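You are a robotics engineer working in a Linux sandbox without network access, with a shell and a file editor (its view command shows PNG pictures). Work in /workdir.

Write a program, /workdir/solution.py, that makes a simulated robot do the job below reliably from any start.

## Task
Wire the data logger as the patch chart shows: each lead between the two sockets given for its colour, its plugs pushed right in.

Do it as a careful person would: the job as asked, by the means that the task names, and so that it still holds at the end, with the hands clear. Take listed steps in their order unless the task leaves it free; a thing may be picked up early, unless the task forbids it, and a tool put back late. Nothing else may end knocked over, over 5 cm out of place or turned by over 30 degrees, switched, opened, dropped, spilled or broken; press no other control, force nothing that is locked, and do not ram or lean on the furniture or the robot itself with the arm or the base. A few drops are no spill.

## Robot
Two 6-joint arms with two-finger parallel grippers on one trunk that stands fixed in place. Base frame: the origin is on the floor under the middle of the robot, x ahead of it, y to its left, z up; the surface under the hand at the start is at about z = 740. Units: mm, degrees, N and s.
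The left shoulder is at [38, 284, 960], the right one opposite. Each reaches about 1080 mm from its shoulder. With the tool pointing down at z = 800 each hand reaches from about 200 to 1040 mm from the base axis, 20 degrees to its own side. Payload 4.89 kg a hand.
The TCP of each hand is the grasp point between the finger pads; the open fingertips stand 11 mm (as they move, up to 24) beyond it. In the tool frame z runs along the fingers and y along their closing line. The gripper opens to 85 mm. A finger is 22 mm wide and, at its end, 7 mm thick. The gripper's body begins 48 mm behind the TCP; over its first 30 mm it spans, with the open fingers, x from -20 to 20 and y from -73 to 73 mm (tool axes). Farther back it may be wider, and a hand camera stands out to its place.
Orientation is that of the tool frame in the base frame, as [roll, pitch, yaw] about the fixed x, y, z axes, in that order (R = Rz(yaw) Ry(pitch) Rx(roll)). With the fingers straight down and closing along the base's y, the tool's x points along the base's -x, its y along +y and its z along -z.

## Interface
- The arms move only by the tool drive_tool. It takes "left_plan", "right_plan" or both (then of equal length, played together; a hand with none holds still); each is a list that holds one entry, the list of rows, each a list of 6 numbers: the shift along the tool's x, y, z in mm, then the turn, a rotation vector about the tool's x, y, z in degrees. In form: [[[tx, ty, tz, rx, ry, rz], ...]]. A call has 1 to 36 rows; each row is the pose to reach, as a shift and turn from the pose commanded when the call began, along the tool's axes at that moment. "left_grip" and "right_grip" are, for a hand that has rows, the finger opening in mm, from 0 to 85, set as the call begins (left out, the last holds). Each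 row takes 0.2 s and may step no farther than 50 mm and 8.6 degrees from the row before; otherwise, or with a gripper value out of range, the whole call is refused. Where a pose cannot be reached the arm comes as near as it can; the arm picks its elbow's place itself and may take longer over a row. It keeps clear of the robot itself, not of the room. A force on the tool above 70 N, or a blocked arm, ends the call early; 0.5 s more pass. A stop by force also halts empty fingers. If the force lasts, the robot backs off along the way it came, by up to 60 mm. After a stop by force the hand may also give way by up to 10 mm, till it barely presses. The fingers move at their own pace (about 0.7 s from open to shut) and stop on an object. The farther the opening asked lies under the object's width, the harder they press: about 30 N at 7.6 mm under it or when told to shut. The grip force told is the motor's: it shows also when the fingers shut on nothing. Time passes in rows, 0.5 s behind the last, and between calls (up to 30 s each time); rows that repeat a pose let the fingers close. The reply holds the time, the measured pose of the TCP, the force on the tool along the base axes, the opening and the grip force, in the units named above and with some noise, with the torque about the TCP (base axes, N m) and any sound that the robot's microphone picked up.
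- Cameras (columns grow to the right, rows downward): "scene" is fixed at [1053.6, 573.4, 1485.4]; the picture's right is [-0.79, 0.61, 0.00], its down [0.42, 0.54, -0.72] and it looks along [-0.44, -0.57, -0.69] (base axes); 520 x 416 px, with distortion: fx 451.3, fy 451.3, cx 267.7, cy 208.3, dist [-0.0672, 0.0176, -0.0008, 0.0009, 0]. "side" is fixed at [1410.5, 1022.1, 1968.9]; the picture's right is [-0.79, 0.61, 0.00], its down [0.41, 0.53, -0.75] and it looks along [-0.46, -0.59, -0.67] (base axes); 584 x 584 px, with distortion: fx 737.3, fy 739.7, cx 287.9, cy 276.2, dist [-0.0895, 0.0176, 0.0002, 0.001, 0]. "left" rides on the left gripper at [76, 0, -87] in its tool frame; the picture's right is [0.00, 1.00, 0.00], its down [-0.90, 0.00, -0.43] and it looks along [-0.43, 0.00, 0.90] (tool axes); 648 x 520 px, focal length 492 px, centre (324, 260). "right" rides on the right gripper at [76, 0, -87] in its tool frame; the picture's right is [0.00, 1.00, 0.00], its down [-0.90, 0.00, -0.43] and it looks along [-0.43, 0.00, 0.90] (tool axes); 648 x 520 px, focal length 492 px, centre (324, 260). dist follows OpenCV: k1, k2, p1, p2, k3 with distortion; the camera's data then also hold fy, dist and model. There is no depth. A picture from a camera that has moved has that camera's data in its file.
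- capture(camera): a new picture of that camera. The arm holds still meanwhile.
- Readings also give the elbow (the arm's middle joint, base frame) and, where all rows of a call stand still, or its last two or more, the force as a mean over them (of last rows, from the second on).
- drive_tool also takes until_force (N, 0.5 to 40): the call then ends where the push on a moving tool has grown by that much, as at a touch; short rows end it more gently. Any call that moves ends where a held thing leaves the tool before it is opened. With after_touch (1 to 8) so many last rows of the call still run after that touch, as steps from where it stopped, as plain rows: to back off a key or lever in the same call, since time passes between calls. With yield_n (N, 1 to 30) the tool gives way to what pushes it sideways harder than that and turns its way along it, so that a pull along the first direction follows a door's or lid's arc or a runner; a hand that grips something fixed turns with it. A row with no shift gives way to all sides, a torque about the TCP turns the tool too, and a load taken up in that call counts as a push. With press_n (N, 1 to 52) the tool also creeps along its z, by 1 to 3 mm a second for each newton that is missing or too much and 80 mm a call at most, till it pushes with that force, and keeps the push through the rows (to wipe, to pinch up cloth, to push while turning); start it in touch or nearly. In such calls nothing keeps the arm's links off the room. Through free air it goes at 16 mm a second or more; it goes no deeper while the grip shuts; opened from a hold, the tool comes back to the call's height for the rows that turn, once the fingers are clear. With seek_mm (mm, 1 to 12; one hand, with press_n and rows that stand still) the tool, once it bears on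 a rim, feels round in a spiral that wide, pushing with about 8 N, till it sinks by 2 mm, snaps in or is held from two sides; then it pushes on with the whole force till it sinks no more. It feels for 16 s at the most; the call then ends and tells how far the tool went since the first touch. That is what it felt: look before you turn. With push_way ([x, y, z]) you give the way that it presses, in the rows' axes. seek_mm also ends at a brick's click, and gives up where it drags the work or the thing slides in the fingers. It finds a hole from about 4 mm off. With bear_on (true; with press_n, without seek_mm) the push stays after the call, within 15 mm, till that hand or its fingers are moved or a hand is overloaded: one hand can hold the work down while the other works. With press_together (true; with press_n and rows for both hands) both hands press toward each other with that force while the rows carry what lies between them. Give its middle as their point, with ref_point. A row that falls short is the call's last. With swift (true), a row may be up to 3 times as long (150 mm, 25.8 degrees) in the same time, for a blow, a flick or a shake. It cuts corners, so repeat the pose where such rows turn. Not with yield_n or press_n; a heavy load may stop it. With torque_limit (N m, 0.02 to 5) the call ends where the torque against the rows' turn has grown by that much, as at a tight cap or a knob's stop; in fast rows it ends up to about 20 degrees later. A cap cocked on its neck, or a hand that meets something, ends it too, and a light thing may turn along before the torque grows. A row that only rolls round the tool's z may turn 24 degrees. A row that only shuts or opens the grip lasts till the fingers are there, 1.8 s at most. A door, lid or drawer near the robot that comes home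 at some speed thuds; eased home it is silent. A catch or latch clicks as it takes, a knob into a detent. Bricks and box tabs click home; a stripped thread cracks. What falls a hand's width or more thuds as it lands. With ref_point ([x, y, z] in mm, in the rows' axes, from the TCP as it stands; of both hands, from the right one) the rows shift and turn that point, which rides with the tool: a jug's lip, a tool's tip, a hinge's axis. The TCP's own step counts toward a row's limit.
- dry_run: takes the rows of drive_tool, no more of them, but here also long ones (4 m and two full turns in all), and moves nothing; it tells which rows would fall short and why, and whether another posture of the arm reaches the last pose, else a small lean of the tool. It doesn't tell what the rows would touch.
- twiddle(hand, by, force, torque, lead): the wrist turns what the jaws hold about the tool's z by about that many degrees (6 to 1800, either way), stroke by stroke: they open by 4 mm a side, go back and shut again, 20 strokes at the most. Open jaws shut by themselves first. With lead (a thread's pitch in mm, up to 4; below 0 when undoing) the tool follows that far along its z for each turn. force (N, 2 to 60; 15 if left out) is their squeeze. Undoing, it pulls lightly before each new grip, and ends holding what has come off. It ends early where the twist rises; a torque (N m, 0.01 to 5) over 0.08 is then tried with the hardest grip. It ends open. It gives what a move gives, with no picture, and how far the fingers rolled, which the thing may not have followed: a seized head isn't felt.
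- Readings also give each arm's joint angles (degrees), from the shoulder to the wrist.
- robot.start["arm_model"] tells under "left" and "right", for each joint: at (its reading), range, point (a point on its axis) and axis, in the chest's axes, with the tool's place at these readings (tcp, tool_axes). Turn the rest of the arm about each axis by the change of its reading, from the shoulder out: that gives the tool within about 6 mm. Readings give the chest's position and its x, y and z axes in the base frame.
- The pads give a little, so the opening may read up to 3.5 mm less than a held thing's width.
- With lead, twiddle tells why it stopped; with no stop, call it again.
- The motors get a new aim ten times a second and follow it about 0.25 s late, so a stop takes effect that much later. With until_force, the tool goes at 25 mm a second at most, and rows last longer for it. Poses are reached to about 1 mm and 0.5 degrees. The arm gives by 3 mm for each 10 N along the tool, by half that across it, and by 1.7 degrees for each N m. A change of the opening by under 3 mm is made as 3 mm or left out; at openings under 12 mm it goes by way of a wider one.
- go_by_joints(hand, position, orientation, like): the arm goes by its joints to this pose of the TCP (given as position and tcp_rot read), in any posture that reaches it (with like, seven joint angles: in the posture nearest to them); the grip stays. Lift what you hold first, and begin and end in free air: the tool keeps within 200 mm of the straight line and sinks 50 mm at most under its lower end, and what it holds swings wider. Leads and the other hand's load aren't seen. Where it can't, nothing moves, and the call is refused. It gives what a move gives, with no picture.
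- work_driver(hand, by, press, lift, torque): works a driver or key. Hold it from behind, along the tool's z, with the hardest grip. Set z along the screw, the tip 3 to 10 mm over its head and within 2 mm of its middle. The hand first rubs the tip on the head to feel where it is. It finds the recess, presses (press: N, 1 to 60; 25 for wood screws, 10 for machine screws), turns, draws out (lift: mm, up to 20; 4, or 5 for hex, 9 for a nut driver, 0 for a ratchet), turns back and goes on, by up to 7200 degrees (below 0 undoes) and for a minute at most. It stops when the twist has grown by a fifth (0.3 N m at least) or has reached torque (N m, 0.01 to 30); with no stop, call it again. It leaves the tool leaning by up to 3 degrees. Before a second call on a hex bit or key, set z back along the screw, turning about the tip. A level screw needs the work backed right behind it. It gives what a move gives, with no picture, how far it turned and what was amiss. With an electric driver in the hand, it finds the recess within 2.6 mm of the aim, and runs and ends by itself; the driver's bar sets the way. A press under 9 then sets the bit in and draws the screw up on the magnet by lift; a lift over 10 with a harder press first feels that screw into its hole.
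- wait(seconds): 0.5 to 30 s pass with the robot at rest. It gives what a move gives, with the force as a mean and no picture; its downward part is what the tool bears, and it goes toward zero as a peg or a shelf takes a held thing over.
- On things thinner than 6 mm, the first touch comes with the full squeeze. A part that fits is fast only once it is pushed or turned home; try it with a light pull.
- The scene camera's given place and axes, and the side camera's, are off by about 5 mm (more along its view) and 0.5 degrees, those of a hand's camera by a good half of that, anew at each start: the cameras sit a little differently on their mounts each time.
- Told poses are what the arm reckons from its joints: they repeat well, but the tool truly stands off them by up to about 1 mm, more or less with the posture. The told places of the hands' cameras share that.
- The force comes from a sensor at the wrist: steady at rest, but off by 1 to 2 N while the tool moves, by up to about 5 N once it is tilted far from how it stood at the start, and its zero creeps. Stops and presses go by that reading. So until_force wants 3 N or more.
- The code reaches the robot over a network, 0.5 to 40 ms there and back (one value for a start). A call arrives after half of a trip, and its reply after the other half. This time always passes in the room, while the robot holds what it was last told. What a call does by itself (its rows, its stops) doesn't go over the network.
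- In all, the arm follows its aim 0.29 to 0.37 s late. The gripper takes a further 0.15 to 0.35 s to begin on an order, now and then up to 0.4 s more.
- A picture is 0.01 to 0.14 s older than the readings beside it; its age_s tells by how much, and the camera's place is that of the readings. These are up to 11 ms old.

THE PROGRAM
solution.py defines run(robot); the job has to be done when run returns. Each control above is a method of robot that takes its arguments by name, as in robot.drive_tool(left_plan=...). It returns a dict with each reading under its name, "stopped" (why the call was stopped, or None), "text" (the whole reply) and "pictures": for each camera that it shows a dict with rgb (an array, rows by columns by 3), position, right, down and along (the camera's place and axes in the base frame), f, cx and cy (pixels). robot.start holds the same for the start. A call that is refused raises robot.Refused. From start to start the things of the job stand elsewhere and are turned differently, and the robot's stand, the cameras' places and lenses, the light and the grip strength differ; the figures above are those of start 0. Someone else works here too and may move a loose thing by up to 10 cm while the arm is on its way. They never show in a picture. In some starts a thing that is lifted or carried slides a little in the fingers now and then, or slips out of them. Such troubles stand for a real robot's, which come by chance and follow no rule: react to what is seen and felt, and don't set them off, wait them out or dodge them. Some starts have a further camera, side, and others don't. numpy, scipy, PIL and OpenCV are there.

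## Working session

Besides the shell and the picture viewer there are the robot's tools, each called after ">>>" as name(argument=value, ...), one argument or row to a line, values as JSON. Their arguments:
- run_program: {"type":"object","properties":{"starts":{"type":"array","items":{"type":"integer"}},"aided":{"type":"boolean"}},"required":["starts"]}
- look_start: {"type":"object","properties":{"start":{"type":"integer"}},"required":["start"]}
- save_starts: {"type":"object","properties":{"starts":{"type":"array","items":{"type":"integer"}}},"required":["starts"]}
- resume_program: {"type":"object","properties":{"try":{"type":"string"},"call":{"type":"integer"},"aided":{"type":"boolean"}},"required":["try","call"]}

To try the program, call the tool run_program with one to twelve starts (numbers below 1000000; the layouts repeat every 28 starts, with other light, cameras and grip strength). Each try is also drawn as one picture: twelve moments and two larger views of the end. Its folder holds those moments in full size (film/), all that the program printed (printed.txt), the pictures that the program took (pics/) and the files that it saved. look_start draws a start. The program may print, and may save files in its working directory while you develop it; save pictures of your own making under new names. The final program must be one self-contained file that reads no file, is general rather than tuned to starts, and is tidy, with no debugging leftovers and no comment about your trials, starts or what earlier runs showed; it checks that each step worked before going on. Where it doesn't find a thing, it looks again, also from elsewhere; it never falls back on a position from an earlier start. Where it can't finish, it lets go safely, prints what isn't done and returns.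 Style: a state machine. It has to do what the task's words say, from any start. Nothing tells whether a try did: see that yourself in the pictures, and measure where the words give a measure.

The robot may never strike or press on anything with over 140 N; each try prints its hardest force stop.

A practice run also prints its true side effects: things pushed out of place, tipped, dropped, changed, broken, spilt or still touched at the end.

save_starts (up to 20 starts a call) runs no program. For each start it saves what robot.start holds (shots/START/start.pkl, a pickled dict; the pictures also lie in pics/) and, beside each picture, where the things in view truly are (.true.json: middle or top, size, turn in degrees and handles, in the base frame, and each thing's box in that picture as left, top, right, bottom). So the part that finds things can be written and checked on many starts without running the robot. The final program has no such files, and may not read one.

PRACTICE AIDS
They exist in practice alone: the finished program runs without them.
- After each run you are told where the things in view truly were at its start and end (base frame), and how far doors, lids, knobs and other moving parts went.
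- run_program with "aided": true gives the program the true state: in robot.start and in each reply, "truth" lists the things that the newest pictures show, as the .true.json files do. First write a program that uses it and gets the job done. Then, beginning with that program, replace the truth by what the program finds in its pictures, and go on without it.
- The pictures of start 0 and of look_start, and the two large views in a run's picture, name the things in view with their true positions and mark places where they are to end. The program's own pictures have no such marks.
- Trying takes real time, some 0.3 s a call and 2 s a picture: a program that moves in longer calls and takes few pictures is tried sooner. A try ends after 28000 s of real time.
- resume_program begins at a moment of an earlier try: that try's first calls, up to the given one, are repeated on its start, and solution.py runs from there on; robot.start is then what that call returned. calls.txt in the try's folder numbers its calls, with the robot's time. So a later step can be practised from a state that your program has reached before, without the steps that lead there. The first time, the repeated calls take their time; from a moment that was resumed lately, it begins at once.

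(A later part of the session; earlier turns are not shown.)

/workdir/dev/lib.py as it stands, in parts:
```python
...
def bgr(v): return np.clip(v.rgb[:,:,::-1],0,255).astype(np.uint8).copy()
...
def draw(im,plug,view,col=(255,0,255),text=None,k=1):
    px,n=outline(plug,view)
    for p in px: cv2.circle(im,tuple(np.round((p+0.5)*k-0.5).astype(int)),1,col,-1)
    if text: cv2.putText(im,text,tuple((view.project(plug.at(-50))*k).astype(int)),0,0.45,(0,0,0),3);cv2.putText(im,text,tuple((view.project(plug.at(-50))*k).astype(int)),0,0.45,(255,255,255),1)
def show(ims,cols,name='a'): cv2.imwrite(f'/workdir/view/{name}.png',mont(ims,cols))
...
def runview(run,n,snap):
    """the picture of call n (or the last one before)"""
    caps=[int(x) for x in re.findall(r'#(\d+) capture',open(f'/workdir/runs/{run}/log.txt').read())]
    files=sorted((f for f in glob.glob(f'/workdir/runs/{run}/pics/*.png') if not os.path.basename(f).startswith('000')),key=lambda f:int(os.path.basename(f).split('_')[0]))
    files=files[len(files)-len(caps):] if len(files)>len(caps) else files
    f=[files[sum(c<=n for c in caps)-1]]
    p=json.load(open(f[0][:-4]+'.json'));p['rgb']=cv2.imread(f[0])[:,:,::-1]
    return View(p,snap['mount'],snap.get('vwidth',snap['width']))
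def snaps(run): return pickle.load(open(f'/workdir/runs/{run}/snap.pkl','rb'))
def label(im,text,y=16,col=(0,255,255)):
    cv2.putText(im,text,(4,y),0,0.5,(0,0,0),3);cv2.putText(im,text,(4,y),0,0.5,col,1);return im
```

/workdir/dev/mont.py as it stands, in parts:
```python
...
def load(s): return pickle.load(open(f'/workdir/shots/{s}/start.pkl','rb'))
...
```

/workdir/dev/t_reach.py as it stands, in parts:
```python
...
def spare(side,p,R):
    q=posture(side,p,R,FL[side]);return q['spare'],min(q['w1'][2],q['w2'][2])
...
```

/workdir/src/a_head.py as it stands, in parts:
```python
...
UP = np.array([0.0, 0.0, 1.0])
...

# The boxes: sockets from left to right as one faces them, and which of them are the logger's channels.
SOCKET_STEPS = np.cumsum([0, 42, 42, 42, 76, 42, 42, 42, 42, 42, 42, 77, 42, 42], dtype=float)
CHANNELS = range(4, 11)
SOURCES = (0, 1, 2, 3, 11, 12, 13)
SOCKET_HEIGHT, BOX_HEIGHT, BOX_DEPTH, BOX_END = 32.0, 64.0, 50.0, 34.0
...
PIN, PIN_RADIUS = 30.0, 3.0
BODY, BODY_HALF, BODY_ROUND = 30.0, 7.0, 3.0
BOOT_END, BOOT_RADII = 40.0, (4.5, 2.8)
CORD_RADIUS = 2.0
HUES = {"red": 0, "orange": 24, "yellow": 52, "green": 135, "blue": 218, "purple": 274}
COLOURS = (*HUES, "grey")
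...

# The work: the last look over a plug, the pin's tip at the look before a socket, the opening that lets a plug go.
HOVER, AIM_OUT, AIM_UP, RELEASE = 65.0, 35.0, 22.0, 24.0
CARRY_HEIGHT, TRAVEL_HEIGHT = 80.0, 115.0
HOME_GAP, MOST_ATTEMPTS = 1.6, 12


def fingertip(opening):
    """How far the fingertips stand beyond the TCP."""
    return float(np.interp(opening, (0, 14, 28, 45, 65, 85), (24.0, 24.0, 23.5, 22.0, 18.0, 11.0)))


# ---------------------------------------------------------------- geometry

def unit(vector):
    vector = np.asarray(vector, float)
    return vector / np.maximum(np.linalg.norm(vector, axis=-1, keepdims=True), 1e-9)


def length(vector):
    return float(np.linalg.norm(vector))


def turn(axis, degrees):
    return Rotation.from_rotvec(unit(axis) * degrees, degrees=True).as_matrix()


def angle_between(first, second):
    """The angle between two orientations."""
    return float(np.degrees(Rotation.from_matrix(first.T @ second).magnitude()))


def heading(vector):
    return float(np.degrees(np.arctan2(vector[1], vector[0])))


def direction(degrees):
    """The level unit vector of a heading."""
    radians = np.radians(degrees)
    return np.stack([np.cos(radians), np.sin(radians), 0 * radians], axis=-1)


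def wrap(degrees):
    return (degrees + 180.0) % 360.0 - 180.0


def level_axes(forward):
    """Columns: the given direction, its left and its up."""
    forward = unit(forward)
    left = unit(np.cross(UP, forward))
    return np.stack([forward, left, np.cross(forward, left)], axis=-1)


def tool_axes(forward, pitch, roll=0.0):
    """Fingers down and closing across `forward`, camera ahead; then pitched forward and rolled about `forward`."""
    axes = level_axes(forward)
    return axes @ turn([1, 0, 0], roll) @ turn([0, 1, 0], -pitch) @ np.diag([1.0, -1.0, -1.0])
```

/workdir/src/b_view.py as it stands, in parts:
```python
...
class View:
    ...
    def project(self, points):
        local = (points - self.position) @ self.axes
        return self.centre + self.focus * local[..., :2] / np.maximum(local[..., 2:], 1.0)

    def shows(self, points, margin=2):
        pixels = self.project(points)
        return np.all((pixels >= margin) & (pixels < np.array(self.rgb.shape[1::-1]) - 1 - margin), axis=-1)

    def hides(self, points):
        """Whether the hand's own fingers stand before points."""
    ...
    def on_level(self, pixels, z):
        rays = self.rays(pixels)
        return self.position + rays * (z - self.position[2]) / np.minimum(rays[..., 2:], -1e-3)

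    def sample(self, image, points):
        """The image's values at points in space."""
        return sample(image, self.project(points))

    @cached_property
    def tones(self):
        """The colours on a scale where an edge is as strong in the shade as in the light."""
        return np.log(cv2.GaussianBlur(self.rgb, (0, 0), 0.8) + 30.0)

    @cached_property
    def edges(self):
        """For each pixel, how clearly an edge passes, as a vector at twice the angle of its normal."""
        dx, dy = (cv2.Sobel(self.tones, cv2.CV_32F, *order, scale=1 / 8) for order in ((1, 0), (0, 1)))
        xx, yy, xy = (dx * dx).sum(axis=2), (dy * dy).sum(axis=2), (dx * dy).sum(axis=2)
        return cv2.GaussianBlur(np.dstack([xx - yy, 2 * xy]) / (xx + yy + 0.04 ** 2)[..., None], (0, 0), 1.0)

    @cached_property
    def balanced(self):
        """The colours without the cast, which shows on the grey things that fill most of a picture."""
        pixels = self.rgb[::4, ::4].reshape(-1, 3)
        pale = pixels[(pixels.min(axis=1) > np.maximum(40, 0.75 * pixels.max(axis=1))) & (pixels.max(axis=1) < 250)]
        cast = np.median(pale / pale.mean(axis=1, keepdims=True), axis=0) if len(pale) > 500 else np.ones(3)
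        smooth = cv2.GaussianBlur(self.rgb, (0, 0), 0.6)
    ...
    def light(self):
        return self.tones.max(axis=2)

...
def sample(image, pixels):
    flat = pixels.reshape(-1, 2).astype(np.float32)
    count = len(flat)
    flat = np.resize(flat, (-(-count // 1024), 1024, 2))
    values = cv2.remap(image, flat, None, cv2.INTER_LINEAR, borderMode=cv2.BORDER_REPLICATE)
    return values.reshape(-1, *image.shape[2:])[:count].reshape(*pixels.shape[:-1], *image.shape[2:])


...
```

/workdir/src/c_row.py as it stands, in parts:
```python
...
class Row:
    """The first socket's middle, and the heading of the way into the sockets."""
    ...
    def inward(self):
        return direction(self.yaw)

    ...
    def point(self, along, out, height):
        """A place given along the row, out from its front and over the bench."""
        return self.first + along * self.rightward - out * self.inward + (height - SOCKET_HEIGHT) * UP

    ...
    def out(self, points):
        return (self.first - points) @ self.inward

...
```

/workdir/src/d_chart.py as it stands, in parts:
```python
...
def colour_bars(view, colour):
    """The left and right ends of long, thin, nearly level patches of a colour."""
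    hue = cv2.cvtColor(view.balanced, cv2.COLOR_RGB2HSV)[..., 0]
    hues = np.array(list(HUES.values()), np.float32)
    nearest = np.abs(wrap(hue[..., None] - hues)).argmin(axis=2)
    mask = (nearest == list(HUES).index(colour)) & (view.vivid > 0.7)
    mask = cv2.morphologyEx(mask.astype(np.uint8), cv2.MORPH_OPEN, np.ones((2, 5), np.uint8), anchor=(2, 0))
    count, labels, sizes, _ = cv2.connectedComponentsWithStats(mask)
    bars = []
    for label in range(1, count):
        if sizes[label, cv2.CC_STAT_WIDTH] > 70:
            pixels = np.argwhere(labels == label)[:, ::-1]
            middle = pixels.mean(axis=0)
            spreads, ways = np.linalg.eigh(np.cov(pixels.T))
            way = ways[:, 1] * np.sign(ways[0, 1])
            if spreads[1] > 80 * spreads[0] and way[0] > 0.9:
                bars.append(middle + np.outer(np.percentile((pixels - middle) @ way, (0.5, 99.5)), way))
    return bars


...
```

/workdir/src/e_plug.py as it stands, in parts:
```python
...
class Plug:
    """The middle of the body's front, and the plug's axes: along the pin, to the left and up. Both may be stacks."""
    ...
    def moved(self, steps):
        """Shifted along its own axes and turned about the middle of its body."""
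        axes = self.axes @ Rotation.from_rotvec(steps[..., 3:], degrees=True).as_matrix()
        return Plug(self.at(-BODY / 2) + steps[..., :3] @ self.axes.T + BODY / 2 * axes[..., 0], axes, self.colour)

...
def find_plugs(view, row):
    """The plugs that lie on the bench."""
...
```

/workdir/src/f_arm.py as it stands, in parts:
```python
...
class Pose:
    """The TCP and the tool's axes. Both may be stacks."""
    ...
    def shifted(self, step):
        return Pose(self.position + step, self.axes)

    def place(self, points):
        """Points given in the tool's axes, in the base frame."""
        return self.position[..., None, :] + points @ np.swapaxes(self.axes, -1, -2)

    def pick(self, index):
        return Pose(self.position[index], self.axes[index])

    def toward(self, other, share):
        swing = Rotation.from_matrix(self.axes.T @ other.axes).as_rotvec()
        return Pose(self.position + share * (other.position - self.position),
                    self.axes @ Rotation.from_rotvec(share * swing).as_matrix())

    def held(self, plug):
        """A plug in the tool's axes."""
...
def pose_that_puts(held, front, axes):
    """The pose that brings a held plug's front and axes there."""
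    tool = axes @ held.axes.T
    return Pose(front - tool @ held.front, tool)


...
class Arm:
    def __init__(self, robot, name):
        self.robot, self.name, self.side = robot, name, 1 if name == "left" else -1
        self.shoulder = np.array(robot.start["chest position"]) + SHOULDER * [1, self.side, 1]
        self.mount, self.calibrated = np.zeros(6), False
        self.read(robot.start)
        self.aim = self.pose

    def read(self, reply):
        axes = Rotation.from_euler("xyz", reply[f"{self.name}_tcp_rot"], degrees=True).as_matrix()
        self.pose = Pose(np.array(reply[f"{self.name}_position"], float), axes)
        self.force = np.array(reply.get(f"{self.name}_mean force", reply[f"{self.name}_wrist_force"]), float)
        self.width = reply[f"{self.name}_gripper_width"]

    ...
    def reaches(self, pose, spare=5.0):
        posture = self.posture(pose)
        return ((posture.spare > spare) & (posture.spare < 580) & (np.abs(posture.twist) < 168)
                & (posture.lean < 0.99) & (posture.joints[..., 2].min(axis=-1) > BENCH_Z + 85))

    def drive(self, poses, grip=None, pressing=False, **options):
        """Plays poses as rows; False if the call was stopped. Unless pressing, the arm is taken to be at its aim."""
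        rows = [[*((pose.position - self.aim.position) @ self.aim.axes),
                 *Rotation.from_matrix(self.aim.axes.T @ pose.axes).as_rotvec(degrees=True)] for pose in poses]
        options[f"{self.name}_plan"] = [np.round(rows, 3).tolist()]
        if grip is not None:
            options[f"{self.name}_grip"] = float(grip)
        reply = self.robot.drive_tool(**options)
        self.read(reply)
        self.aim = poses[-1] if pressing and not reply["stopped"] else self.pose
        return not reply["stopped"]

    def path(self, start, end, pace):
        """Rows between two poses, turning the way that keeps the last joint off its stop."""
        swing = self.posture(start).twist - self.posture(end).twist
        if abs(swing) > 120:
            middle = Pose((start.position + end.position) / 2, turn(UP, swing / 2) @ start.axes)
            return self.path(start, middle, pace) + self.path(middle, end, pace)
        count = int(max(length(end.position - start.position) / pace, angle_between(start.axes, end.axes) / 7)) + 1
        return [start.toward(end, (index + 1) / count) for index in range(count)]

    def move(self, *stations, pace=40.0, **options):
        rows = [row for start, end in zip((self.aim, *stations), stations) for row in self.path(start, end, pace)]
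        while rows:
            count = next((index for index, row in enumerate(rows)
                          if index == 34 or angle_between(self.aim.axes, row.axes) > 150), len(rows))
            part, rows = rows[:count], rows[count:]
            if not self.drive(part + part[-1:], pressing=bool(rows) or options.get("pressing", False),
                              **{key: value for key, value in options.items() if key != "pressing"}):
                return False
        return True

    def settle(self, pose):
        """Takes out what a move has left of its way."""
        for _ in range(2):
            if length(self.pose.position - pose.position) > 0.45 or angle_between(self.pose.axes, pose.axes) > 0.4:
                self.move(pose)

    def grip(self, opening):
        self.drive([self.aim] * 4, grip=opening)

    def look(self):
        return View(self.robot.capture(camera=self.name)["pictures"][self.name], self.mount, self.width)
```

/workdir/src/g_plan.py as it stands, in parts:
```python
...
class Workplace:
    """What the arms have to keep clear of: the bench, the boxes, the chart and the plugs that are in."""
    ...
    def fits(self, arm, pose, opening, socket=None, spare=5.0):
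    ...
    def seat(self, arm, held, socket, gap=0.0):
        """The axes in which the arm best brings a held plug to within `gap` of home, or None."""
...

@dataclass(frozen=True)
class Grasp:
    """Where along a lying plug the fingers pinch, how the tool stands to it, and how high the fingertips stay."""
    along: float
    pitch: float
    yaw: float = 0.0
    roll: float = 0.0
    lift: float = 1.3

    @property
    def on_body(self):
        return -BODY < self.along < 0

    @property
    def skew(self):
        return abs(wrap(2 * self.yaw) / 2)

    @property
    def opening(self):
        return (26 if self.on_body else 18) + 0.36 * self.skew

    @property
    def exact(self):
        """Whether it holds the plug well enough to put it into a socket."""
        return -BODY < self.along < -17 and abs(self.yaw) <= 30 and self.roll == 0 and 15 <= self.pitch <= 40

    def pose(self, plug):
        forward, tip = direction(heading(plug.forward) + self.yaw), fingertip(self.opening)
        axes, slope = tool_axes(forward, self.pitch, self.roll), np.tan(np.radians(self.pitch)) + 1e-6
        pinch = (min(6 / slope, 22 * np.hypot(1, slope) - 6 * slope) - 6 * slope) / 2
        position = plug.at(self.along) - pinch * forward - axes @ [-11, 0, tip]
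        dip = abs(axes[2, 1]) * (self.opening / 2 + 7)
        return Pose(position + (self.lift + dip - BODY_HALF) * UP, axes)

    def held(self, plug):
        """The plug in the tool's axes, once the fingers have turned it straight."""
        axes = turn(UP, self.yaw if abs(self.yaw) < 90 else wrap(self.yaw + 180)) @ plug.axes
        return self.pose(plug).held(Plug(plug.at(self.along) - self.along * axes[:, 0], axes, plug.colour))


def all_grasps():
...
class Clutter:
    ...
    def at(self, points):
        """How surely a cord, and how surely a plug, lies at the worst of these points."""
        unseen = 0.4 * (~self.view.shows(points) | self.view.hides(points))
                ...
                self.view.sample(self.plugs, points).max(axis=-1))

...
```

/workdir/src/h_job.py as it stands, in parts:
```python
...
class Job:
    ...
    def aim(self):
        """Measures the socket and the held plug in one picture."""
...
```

View /workdir/view/a.png

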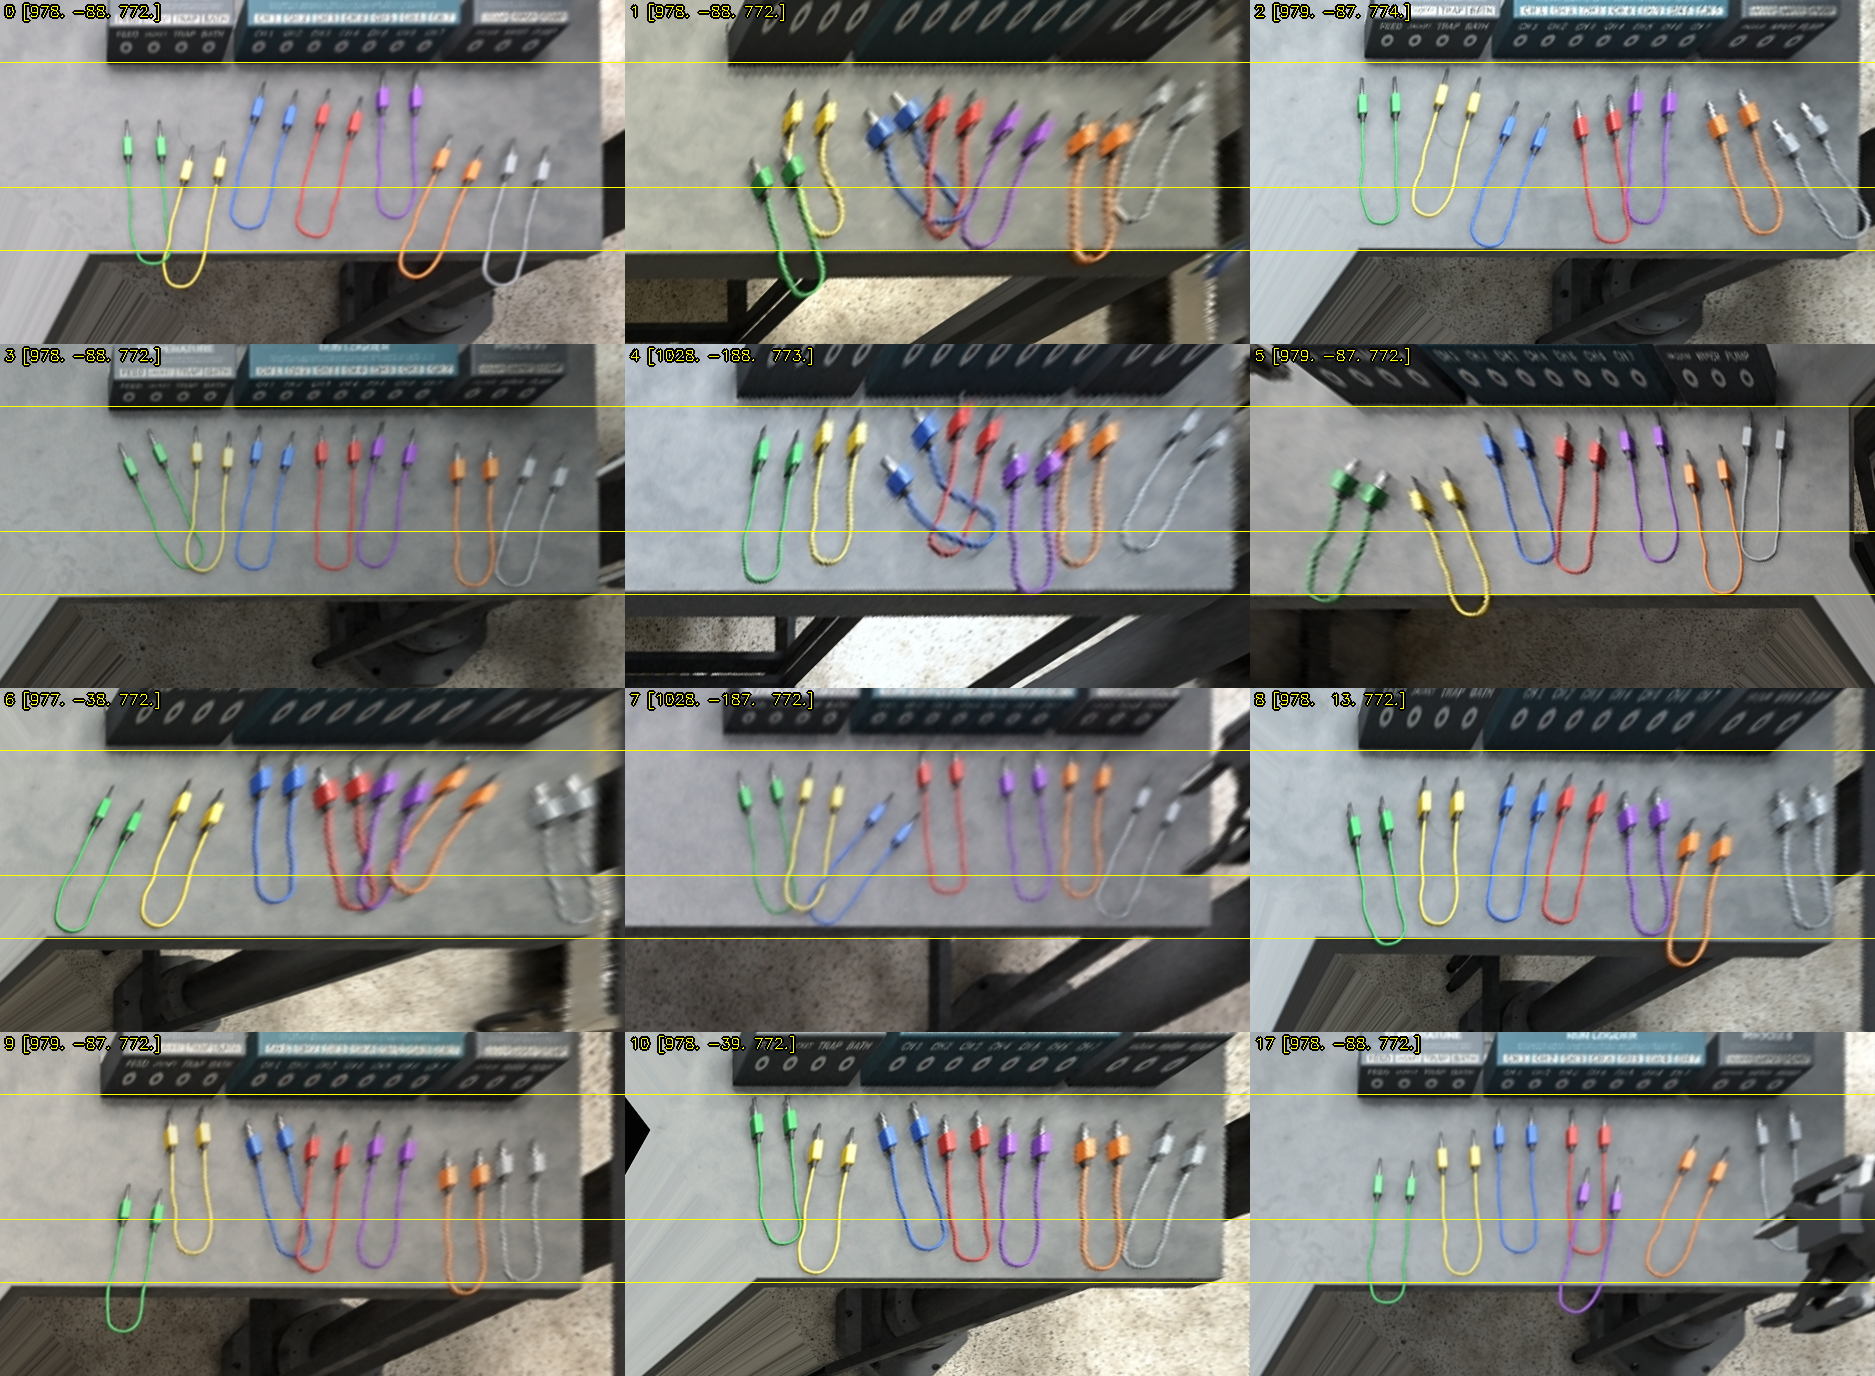

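```bash
cd /workdir && python - <<'E'
p='src/a_head.py';s=open(p).read()
s=s.replace('''# The boxes: sockets from left to right as one faces them, and which of them are the logger's channels.
''','''# The boxes: sockets from left to right as one faces them, the logger's channels, and the sources from the ends inward.
''').replace("SOURCES = (0, 1, 2, 3, 11, 12, 13)","SOURCES = (0, 1, 2, 3, 13, 12, 11)")
s=s.replace("CORD_RADIUS = 2.0\n","CORD, CORD_RADIUS = 340.0, 2.0\n")
i=s.index("# The work: the last look");j=s.index("def fingertip")
s=s[:i]+'''# The work: the last look over a plug, the pin's tip at the look before a socket, the opening that lets a plug go.
HOVER, AIM_OUT, AIM_UP, RELEASE = 65.0, 35.0, 22.0, 21.0
TRAVEL_HEIGHT = 115.0

# Out from the boxes: how far the loop of a plugged-in lead reaches, and how far out a plug may be laid.
LOOP_REACH, OUTMOST = 160.0, 275.0

# The gap that counts as pushed right in, and how often a lead is taken up before it is given up.
HOME_GAP, MOST_ATTEMPTS = 1.5, 30


'''+s[j:]
open(p,'w').write(s)

p='src/b_view.py';s=open(p).read()
s=s.replace('''    @cached_property
    def glare(self):''','''    @cached_property
    def nearest_hue(self):
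        hue = cv2.cvtColor(self.balanced, cv2.COLOR_RGB2HSV)[..., :1]
        return np.abs(wrap(hue - np.array(list(HUES.values()), np.float32))).argmin(axis=2)

    def painted(self, colour):
        """From 0 to 1, how surely a pixel has this colour; none is surely grey."""
        return self.vivid * (self.nearest_hue == COLOURS.index(colour))

    @cached_property
    def glare(self):''')
open(p,'w').write(s)

p='src/d_chart.py';s=open(p).read()
i=s.index("    hue = cv2.cvtColor(view.balanced");j=s.index("    count, labels, sizes")
s=s[:i]+'''    mask = (view.painted(colour) > 0.7).astype(np.uint8)
    mask = cv2.morphologyEx(mask, cv2.MORPH_OPEN, np.ones((2, 5), np.uint8), anchor=(2, 0))
'''+s[j:]
open(p,'w').write(s)

p='src/e_plug.py';s=open(p).read()
s=s.replace('''    def pick(self, index):
        return Plug(self.front[index], self.axes[index], self.colour)
''','''    def pick(self, index):
        return Plug(self.front[index], self.axes[index], self.colour)

    def over(self, points, margin):
        """Whether points lie in the plug or under it."""
        along, left, up = np.moveaxis((points - self.front) @ self.axes, -1, 0)
        half = margin + np.where((along < margin) & (along > -BODY - margin), BODY_HALF, PIN_RADIUS + 0.5)
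        return (along < PIN + margin) & (along > -BOOT_END - margin) & (np.abs(left) < half) & (up < half)
''')
open(p,'w').write(s)

p='src/f_arm.py';s=open(p).read()
i=s.index("    def drive(self");j=s.index("    def path(self")
s=s[:i]+'''    def drive(self, poses, grip=None, **options):
        """Plays poses as rows; False if the call was stopped. Afterwards the arm is taken to be at its aim."""
        rows = [[*((pose.position - self.aim.position) @ self.aim.axes),
                 *Rotation.from_matrix(self.aim.axes.T @ pose.axes).as_rotvec(degrees=True)] for pose in poses]
        options[f"{self.name}_plan"] = [np.round(rows, 3).tolist()]
        if grip is not None:
            options[f"{self.name}_grip"] = float(grip)
        reply = self.robot.drive_tool(**options)
        self.read(reply)
        self.aim, self.stopped = self.pose, reply["stopped"] or ""
        return not self.stopped

'''+s[j:]
i=s.index("    def move(self");j=s.index("    def settle(self")
s=s[:i]+'''    def move(self, *stations, pace=40.0, **options):
        """Goes from station to station; False if it was stopped on the way."""
        rows = [row for start, end in zip((self.aim, *stations), stations) for row in self.path(start, end, pace)]
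        while rows:
            count = next((index for index, row in enumerate(rows)
                          if index == 34 or angle_between(self.aim.axes, row.axes) > 120), len(rows))
            part, rows = rows[:count], rows[count:]
            if not self.drive(part + part[-1:], **options):
                return False
            if rows:
                rows = self.path(self.aim, rows[0], pace) + rows[1:]
        return True

    def push(self, way, distance, limit):
        """Aims so far along a way that the arm's give makes a force, then lets the force go."""
        end = self.aim.shifted(distance * way)
        if self.move(end, pace=3, until_force=limit):
            self.aim = end
        self.move(self.pose)

'''+s[j:]
s=s.replace("self.mount, self.calibrated = np.zeros(6), False","self.mount, self.calibrated, self.stopped = np.zeros(6), False, \"\"")
s=s.replace("length(self.pose.position - pose.position) > 0.45 or angle_between(self.pose.axes, pose.axes) > 0.4","length(self.pose.position - pose.position) > 0.7 or angle_between(self.pose.axes, pose.axes) > 0.6")
open(p,'w').write(s)

p='src/g_plan.py';s=open(p).read()
i=s.index("@dataclass(frozen=True)")
s=s[:i]+'''@dataclass(frozen=True)
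class Grasp:
    """Where along a lying plug the fingers pinch, how the tool stands to it, and how high the fingertips stay."""
    along: float
    pitch: float
    yaw: float = 0.0
    roll: float = 0.0
    lift: float = 1.3

    @property
    def on_body(self):
        return -BODY < self.along < 0

    @property
    def on_cord(self):
        return self.along < -BOOT_END

    @property
    def skew(self):
        return abs(wrap(2 * self.yaw) / 2)

    @property
    def opening(self):
        return (RELEASE if self.on_body else 14) + 0.36 * self.skew

    @property
    def exact(self):
        """Whether it holds the plug well enough to put it into a socket."""
        return -BODY < self.along < -17 and abs(self.yaw) <= 30 and self.roll == 0 and 15 <= self.pitch <= 40

    def pose(self, plug):
        forward, tip = direction(heading(plug.forward) + self.yaw), fingertip(self.opening)
        axes, slope = tool_axes(forward, self.pitch, self.roll), np.tan(np.radians(self.pitch)) + 1e-6
        pinch = (min(6 / slope, 22 * np.hypot(1, slope) - 6 * slope) - 6 * slope) / 2
        position = plug.at(self.along) - pinch * forward - axes @ [-11, 0, tip]
        dip = abs(axes[2, 1]) * (self.opening / 2 + 7)
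        return Pose(position + (self.lift + dip - BODY_HALF) * UP, axes)

    def held(self, plug):
        """The plug in the tool's axes, once the fingers have turned it straight."""
        axes = turn(UP, self.yaw if abs(self.yaw) < 90 else wrap(self.yaw + 180)) @ plug.axes
        return self.pose(plug).held(Plug(plug.at(self.along) - self.along * axes[:, 0], axes, plug.colour))


def all_grasps(cord):
    """Each grasp with what speaks against it, clutter aside; `cord` holds the places where the cord can be taken."""
    pitches = {30: 0.0, 20: 0.2, 40: 0.3, 50: 0.6, 8: 0.5}
    for (along, cost), pitch, yaw, roll, lift in itertools.product(
            {-21: 0.0, -25: 0.4, -12: 0.3}.items(), pitches, (0, 15, -15, 30, -30, 45, -45, 180, 155, -155),
            (0, 14), (1.3, 5.0)):
        grasp = Grasp(along, pitch, yaw, roll, lift)
        yield grasp, cost + pitches[pitch] + (grasp.skew / 32) ** 2 + roll / 12 + 0.4 * (lift > 2) + abs(yaw) // 90
    for along, pitch, yaw in itertools.product((11, 20, *cord), (8, 20, 30), (0, 20, -20, 180)):
        grasp = Grasp(along, pitch, yaw, lift=1.3 if along > 0 else 0.2)
        yield grasp, 1.2 + max(-along, 0) / 70 + pitch / 40 + grasp.skew / 30 + abs(yaw) // 90


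def trace_cord(view, plug, own, other):
    """Points on the plug's cord, 5 mm apart, as far as it can be followed. `own` and `other` are pictures of cords."""
    bends = np.array([0, 6, -6, 14, -14, 25, -25])
    paths = (plug.at(-BOOT_END) - 3 * UP)[None, None]
    ways, scores = np.array([heading(-plug.forward)]), np.zeros(1)
    for _ in range(36):
        ways = (ways[:, None] + bends).ravel()
        paths = np.repeat(paths, len(bends), axis=0)
        ends = paths[:, -1] + 5 * direction(ways)
        found = np.maximum(view.sample(own, ends), 0.6 * view.sample(other, ends)) * view.shows(ends)
        scores = (scores[:, None] - (bends / 40) ** 2).ravel() + found
        order = np.argsort(-scores)
        distinct = np.unique(np.round(np.column_stack([ends, ways / 8])[order]), axis=0, return_index=True)[1]
        best = order[np.sort(distinct)[:150]]
        paths, ways, scores = np.concatenate([paths, ends[:, None]], axis=1)[best], ways[best], scores[best]
    lost = (np.maximum(view.sample(own, paths[0]), view.sample(other, paths[0])) < 0.25) | ~view.shows(paths[0])
    gaps = np.flatnonzero(np.convolve(lost, np.ones(4), "valid") > 3.5)
    return paths[0, :max(gaps[0], 2)] if len(gaps) else paths[0]


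class Clutter:
    """What a picture shows around a lying plug: its own cord, other plugs, and cords beside or across it."""

    def __init__(self, view, plug, others):
        self.view, self.plug, self.others = view, plug, others
        scale = view.focus / (view.position[2] - plug.front[2])
        disc = cv2.getStructuringElement(cv2.MORPH_ELLIPSE, (2 * round(3.5 * scale) + 1,) * 2)
        ridges = np.clip((cv2.morphologyEx(view.light, cv2.MORPH_TOPHAT, disc) - 0.06) / 0.12, 0, 1)
        own = ridges * (1 - view.vivid) if plug.colour == "grey" else view.painted(plug.colour)
        self.foreign, self.own = (cv2.blur(image, (round(2.5 * scale) | 1,) * 2)
                                  for image in (view.vivid - view.painted(plug.colour), own))
        self.strand = trace_cord(view, plug, self.own, self.foreign)
        rest = np.maximum(view.vivid, 0.7 * ridges) * (1 - self.silhouette(scale))
        self.cords = np.maximum(cv2.blur(rest, (round(2.5 * scale) | 1,) * 2), self.foreign)

    def silhouette(self, scale):
        """1 on the plug and its cord."""
        mask = np.zeros(self.view.light.shape, np.float32)
        for ends, half in (((0, -BODY), BODY_HALF - 1), ((PIN, -BOOT_END), PIN_RADIUS)):
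            corners = np.array(list(itertools.product(ends, (-half, half), (-half, half))), float)
            hull = cv2.convexHull(np.round(self.view.project(self.plug.place(corners))).astype(np.int32))
            cv2.fillConvexPoly(mask, hull, 1.0)
            cv2.polylines(mask, [hull], True, 1.0, round(4 * scale) + 1)
        return cv2.polylines(mask, [np.round(self.view.project(self.strand)).astype(np.int32)], False, 1.0,
                             round(9 * scale))

    @cached_property
    def crossings(self):
        """The places along the plug where a cord lies over it."""
        places = np.arange(-BOOT_END, PIN)
        half = np.where((places > -BODY) & (places < 0), BODY_HALF, PIN_RADIUS)
        on, beside = ([self.plug.place(np.column_stack([places, side * wide, half])) for side in sides]
                      for wide, sides in ((half - 2, (-1, 0, 1)), (half + 5, (-1, 1))))
        nearby = cv2.dilate(self.view.sample(self.cords, np.array(beside)), np.ones((1, 13), np.uint8))
        return places[(self.view.sample(self.foreign, np.array(on)).max(axis=0) > 0.7) | (nearby.min(axis=0) > 0.6)]

    @cached_property
    def handles(self):
        """For places on the cord, the plug as it would lie if the cord ran straight from there."""
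        handles = {}
        for index in range(2, min(len(self.strand) - 2, 24), 2):
            if self.view.sample(self.own, self.strand[index - 1:index + 2]).min() > 0.5:
                along, axes = -BOOT_END - 5 * index, level_axes(self.strand[index - 2] - self.strand[index + 2])
                handles[along] = Plug(self.strand[index] + 3 * UP - along * axes[:, 0], axes, self.plug.colour)
        return handles

    def cord_at(self, points):
        """How surely a cord lies at each of these points."""
        unseen = 0.3 * (~self.view.shows(points) | self.view.hides(points))
        return np.maximum(self.view.sample(self.cords, points), unseen)

    def against(self, grasp, pose):
        """The cost of what the fingers would land on, or shut on besides the plug."""
        tip, half = fingertip(grasp.opening), grasp.opening / 2
        local = np.array([(x, y, tip - back) for x in np.linspace(-11, 11, 7) for back in (0, 4, 9, 16, 24)
                          for y in np.linspace(-1, 1, 15) * (half + (8 if back < 8 else 12.5))])
        points = pose.place(local)
        heights, between = points[:, 2] - self.plug.front[2] + BODY_HALF, np.abs(local[:, 1]) < half
        cords = self.cord_at(points) * np.where(heights < 4.5, 7.0, np.where(between, 3.0, 1.5)) * (heights < 20)
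        crossed = np.any((self.crossings - grasp.along < 12) & (self.crossings - grasp.along > -16))
        return 9 * crossed + 12 * any(other.over(points, 1.0).any() for other in self.others) + cords.max()


@dataclass
class Pick:
    """An arm and a grasp, the plug as the grasp takes it to lie, and whether it can go straight into its socket."""
    arm: Arm
    grasp: Grasp
    plug: Plug
    direct: bool

    @property
    def pose(self):
        return self.grasp.pose(self.plug)


def inserting_arm(place, arms, socket):
    """The first of the arms that can put a plug into this socket, or None."""
    plug = Plug(np.zeros(3), np.eye(3))
    return next((arm for arm in arms for pitch in (30, 20, 40)
                 if place.seat(arm, Grasp(-21, pitch).held(plug), socket) is not None), None)


def choose_pick(place, arms, clutter, socket, inserter, tried):
    """The best way to take a plug up, or None. Without a socket it is only to be moved."""
    @cache
    def seats(pitch, along, lift):
        return place.seat(inserter, Grasp(along, pitch, lift=lift).held(clutter.plug), socket) is not None

    grasps, costs = zip(*all_grasps(clutter.handles))
    plugs = [clutter.handles.get(grasp.along, clutter.plug) for grasp in grasps]
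    poses = [grasp.pose(plug) for grasp, plug in zip(grasps, plugs)]
    stack = Pose(np.array([pose.position for pose in poses]), np.array([pose.axes for pose in poses]))
    options = []
    for arm in arms:
        posture = arm.posture(stack)
        for index in np.flatnonzero(arm.reaches(stack, 3.0) & (arm.side * posture.twist < 75)):
            grasp = grasps[index]
            direct = (socket is not None and arm is inserter and grasp.exact
                      and seats(grasp.pitch, grasp.along, grasp.lift))
            cost = costs[index] + 3.0 * (not direct) + 4.0 * (arm is not arms[0] and not direct)
            cost += max(15 - posture.spare[index], 0) / 10
            cost += sum(1.5 * (abs(old.along - grasp.along) < 6) + 0.5 * (old.pitch == grasp.pitch)
                        + 2.0 * (old == grasp) for old in tried)
            options.append((cost, Pick(arm, grasp, plugs[index], direct), poses[index]))
    best, least = None, np.inf
    for cost, pick, pose in sorted(options, key=lambda option: option[0]):
        if cost >= least:
            break
        cost += clutter.against(pick.grasp, pose)
        if cost < least and all(place.fits(pick.arm, step, pick.grasp.opening, spare=3.0)
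                                for step in (pose, above(pose, HOVER))):
            best, least = pick, cost
    return best


def above(pose, distance):
    """The pose drawn back, between straight up and back along the fingers."""
    return pose.shifted(distance * unit(UP - pose.axes[:, 2]))


def choose_rest(place, pick, takers, clutter, loose, anchor):
    """A free place for the picked plug, if possible beyond the leads' loops, where one of the takers gets it well."""
    row, plug = place.row, clutter.plug
    steps = np.array(list(itertools.product(
        np.arange(-152, 153, 8), (70, 100, 130, 160, 190, 212, 230), (0, 15, -15, 35, -35, 65, -65))), float)
    along = np.clip(row.along(plug.at(-BODY)) + steps[:, :1], -60, SOCKET_STEPS[-1] + 50)
    axes = level_axes(direction(row.yaw + steps[:, 2]))
    rests = Plug(row.point(along, steps[:, 1:2] + BODY, BODY_HALF) + BODY * axes[..., 0], axes, plug.colour)
    poses = pose_that_puts(pick.grasp.held(pick.plug), rests.front + UP, rests.axes)
    swing = np.abs(pick.arm.posture(poses).twist - pick.arm.posture(pick.pose).twist)
    good = place.fits(pick.arm, poses, RELEASE) & (row.out(rests.at(-BOOT_END)) < OUTMOST) & (swing < 170)
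    if anchor is not None:
        good &= np.linalg.norm(rests.at(-BOOT_END) - anchor, axis=1) < CORD - 50

    again = pose_that_puts(Grasp(-21, 20).held(plug), rests.front, rests.axes)
    reached = [taker.reaches(again, 15.0) for taker in takers]
    costs = np.select(reached, 3.0 * np.arange(len(takers)), np.inf) + swing / 200
    costs += np.abs(steps[:, 0]) / 50 + (steps[:, 2] / 50) ** 2 + np.abs(steps[:, 1] - 212) / 100
    costs += 5.0 * (row.out(rests.at(PIN)) < LOOP_REACH + 15)
    for weight, xs, ys in ((3, (-34, -4), (-21, 22)), (2, (-43, 31), (-6, 7))):
        patch = np.array(list(itertools.product(np.arange(*xs, 3), np.arange(*ys, 3), [-4.0])))
        costs += weight * clutter.cord_at(rests.place(patch)).max(axis=-1)
    spine = np.array([(x, 0, 0) for x in np.arange(-BOOT_END, PIN + 1, 10)])
    for other in loose:
        apart = np.linalg.norm(rests.place(spine)[:, :, None] - other.place(spine), axis=-1).min(axis=(1, 2))
        costs += np.clip(42 - apart, 0, 25) / 3
    costs = np.where(good, costs, np.inf)
    return rests.pick(costs.argmin()) if np.isfinite(costs.min()) else None
'''
open(p,'w').write(s)
E
cat > dev/t_pick.py <<'E'
exec(open('/workdir/dev/lib.py').read())
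run=sys.argv[1];ns=[int(x) for x in sys.argv[2].split(',')]
class Rb: start=load(int(run.split('start')[1])%28)
arms=[Arm(Rb,'left'),Arm(Rb,'right')];ims=[]
for s in snaps(run):
    if s['state']=='study' and s['n'] in ns:
        v=runview(run,s['n'],s);row=Row(*s['row']);W=Workplace(row);W.seated=s['seated']
        t=time.time();P=find_plugs(v,row);old=Plug(*s['plug'])
        im=bgr(v)
        for q in P: draw(im,q,v,(0,255,0))
        P1=[p for p in P if p.colour==old.colour]
        if P1:
            p=min(P1,key=lambda p:length(p.front-old.front))
            C=Clutter(v,p,[q for q in P if q is not p]);ins=inserting_arm(W,arms,s['socket'])
            k=choose_pick(W,arms,C,s['socket'],ins,[])
            for x in v.project(C.strand): cv2.circle(im,tuple(x.round().astype(int)),2,(255,255,255),-1)
            im[...,2]=np.maximum(im[...,2],(C.cords>0.4)*255)
            if k:
                tip,h=fingertip(k.grasp.opening),k.grasp.opening/2
                for sd in (1,-1): cv2.polylines(im,[v.project(k.pose.place(np.array([(-11,sd*h,tip),(11,sd*h,tip),(11,sd*(h+7),tip),(-11,sd*(h+7),tip)]))).round().astype(np.int32)],True,(0,0,0),2)
                label(im,f"{k.grasp} {k.direct} {C.against(k.grasp,k.pose):.1f}",34)
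            label(im,f"cross {C.crossings[[0,-1]] if len(C.crossings) else ''} n{len(C.crossings)} {time.time()-t:.1f}s",52)
        ims.append(label(im,f"#{s['n']} socket {s['socket']}"))
show(ims,3)
E
python dev/t_pick.py 009_start1 81,95,103,169,183,191,314,420,440
```

```text
(no output)
```

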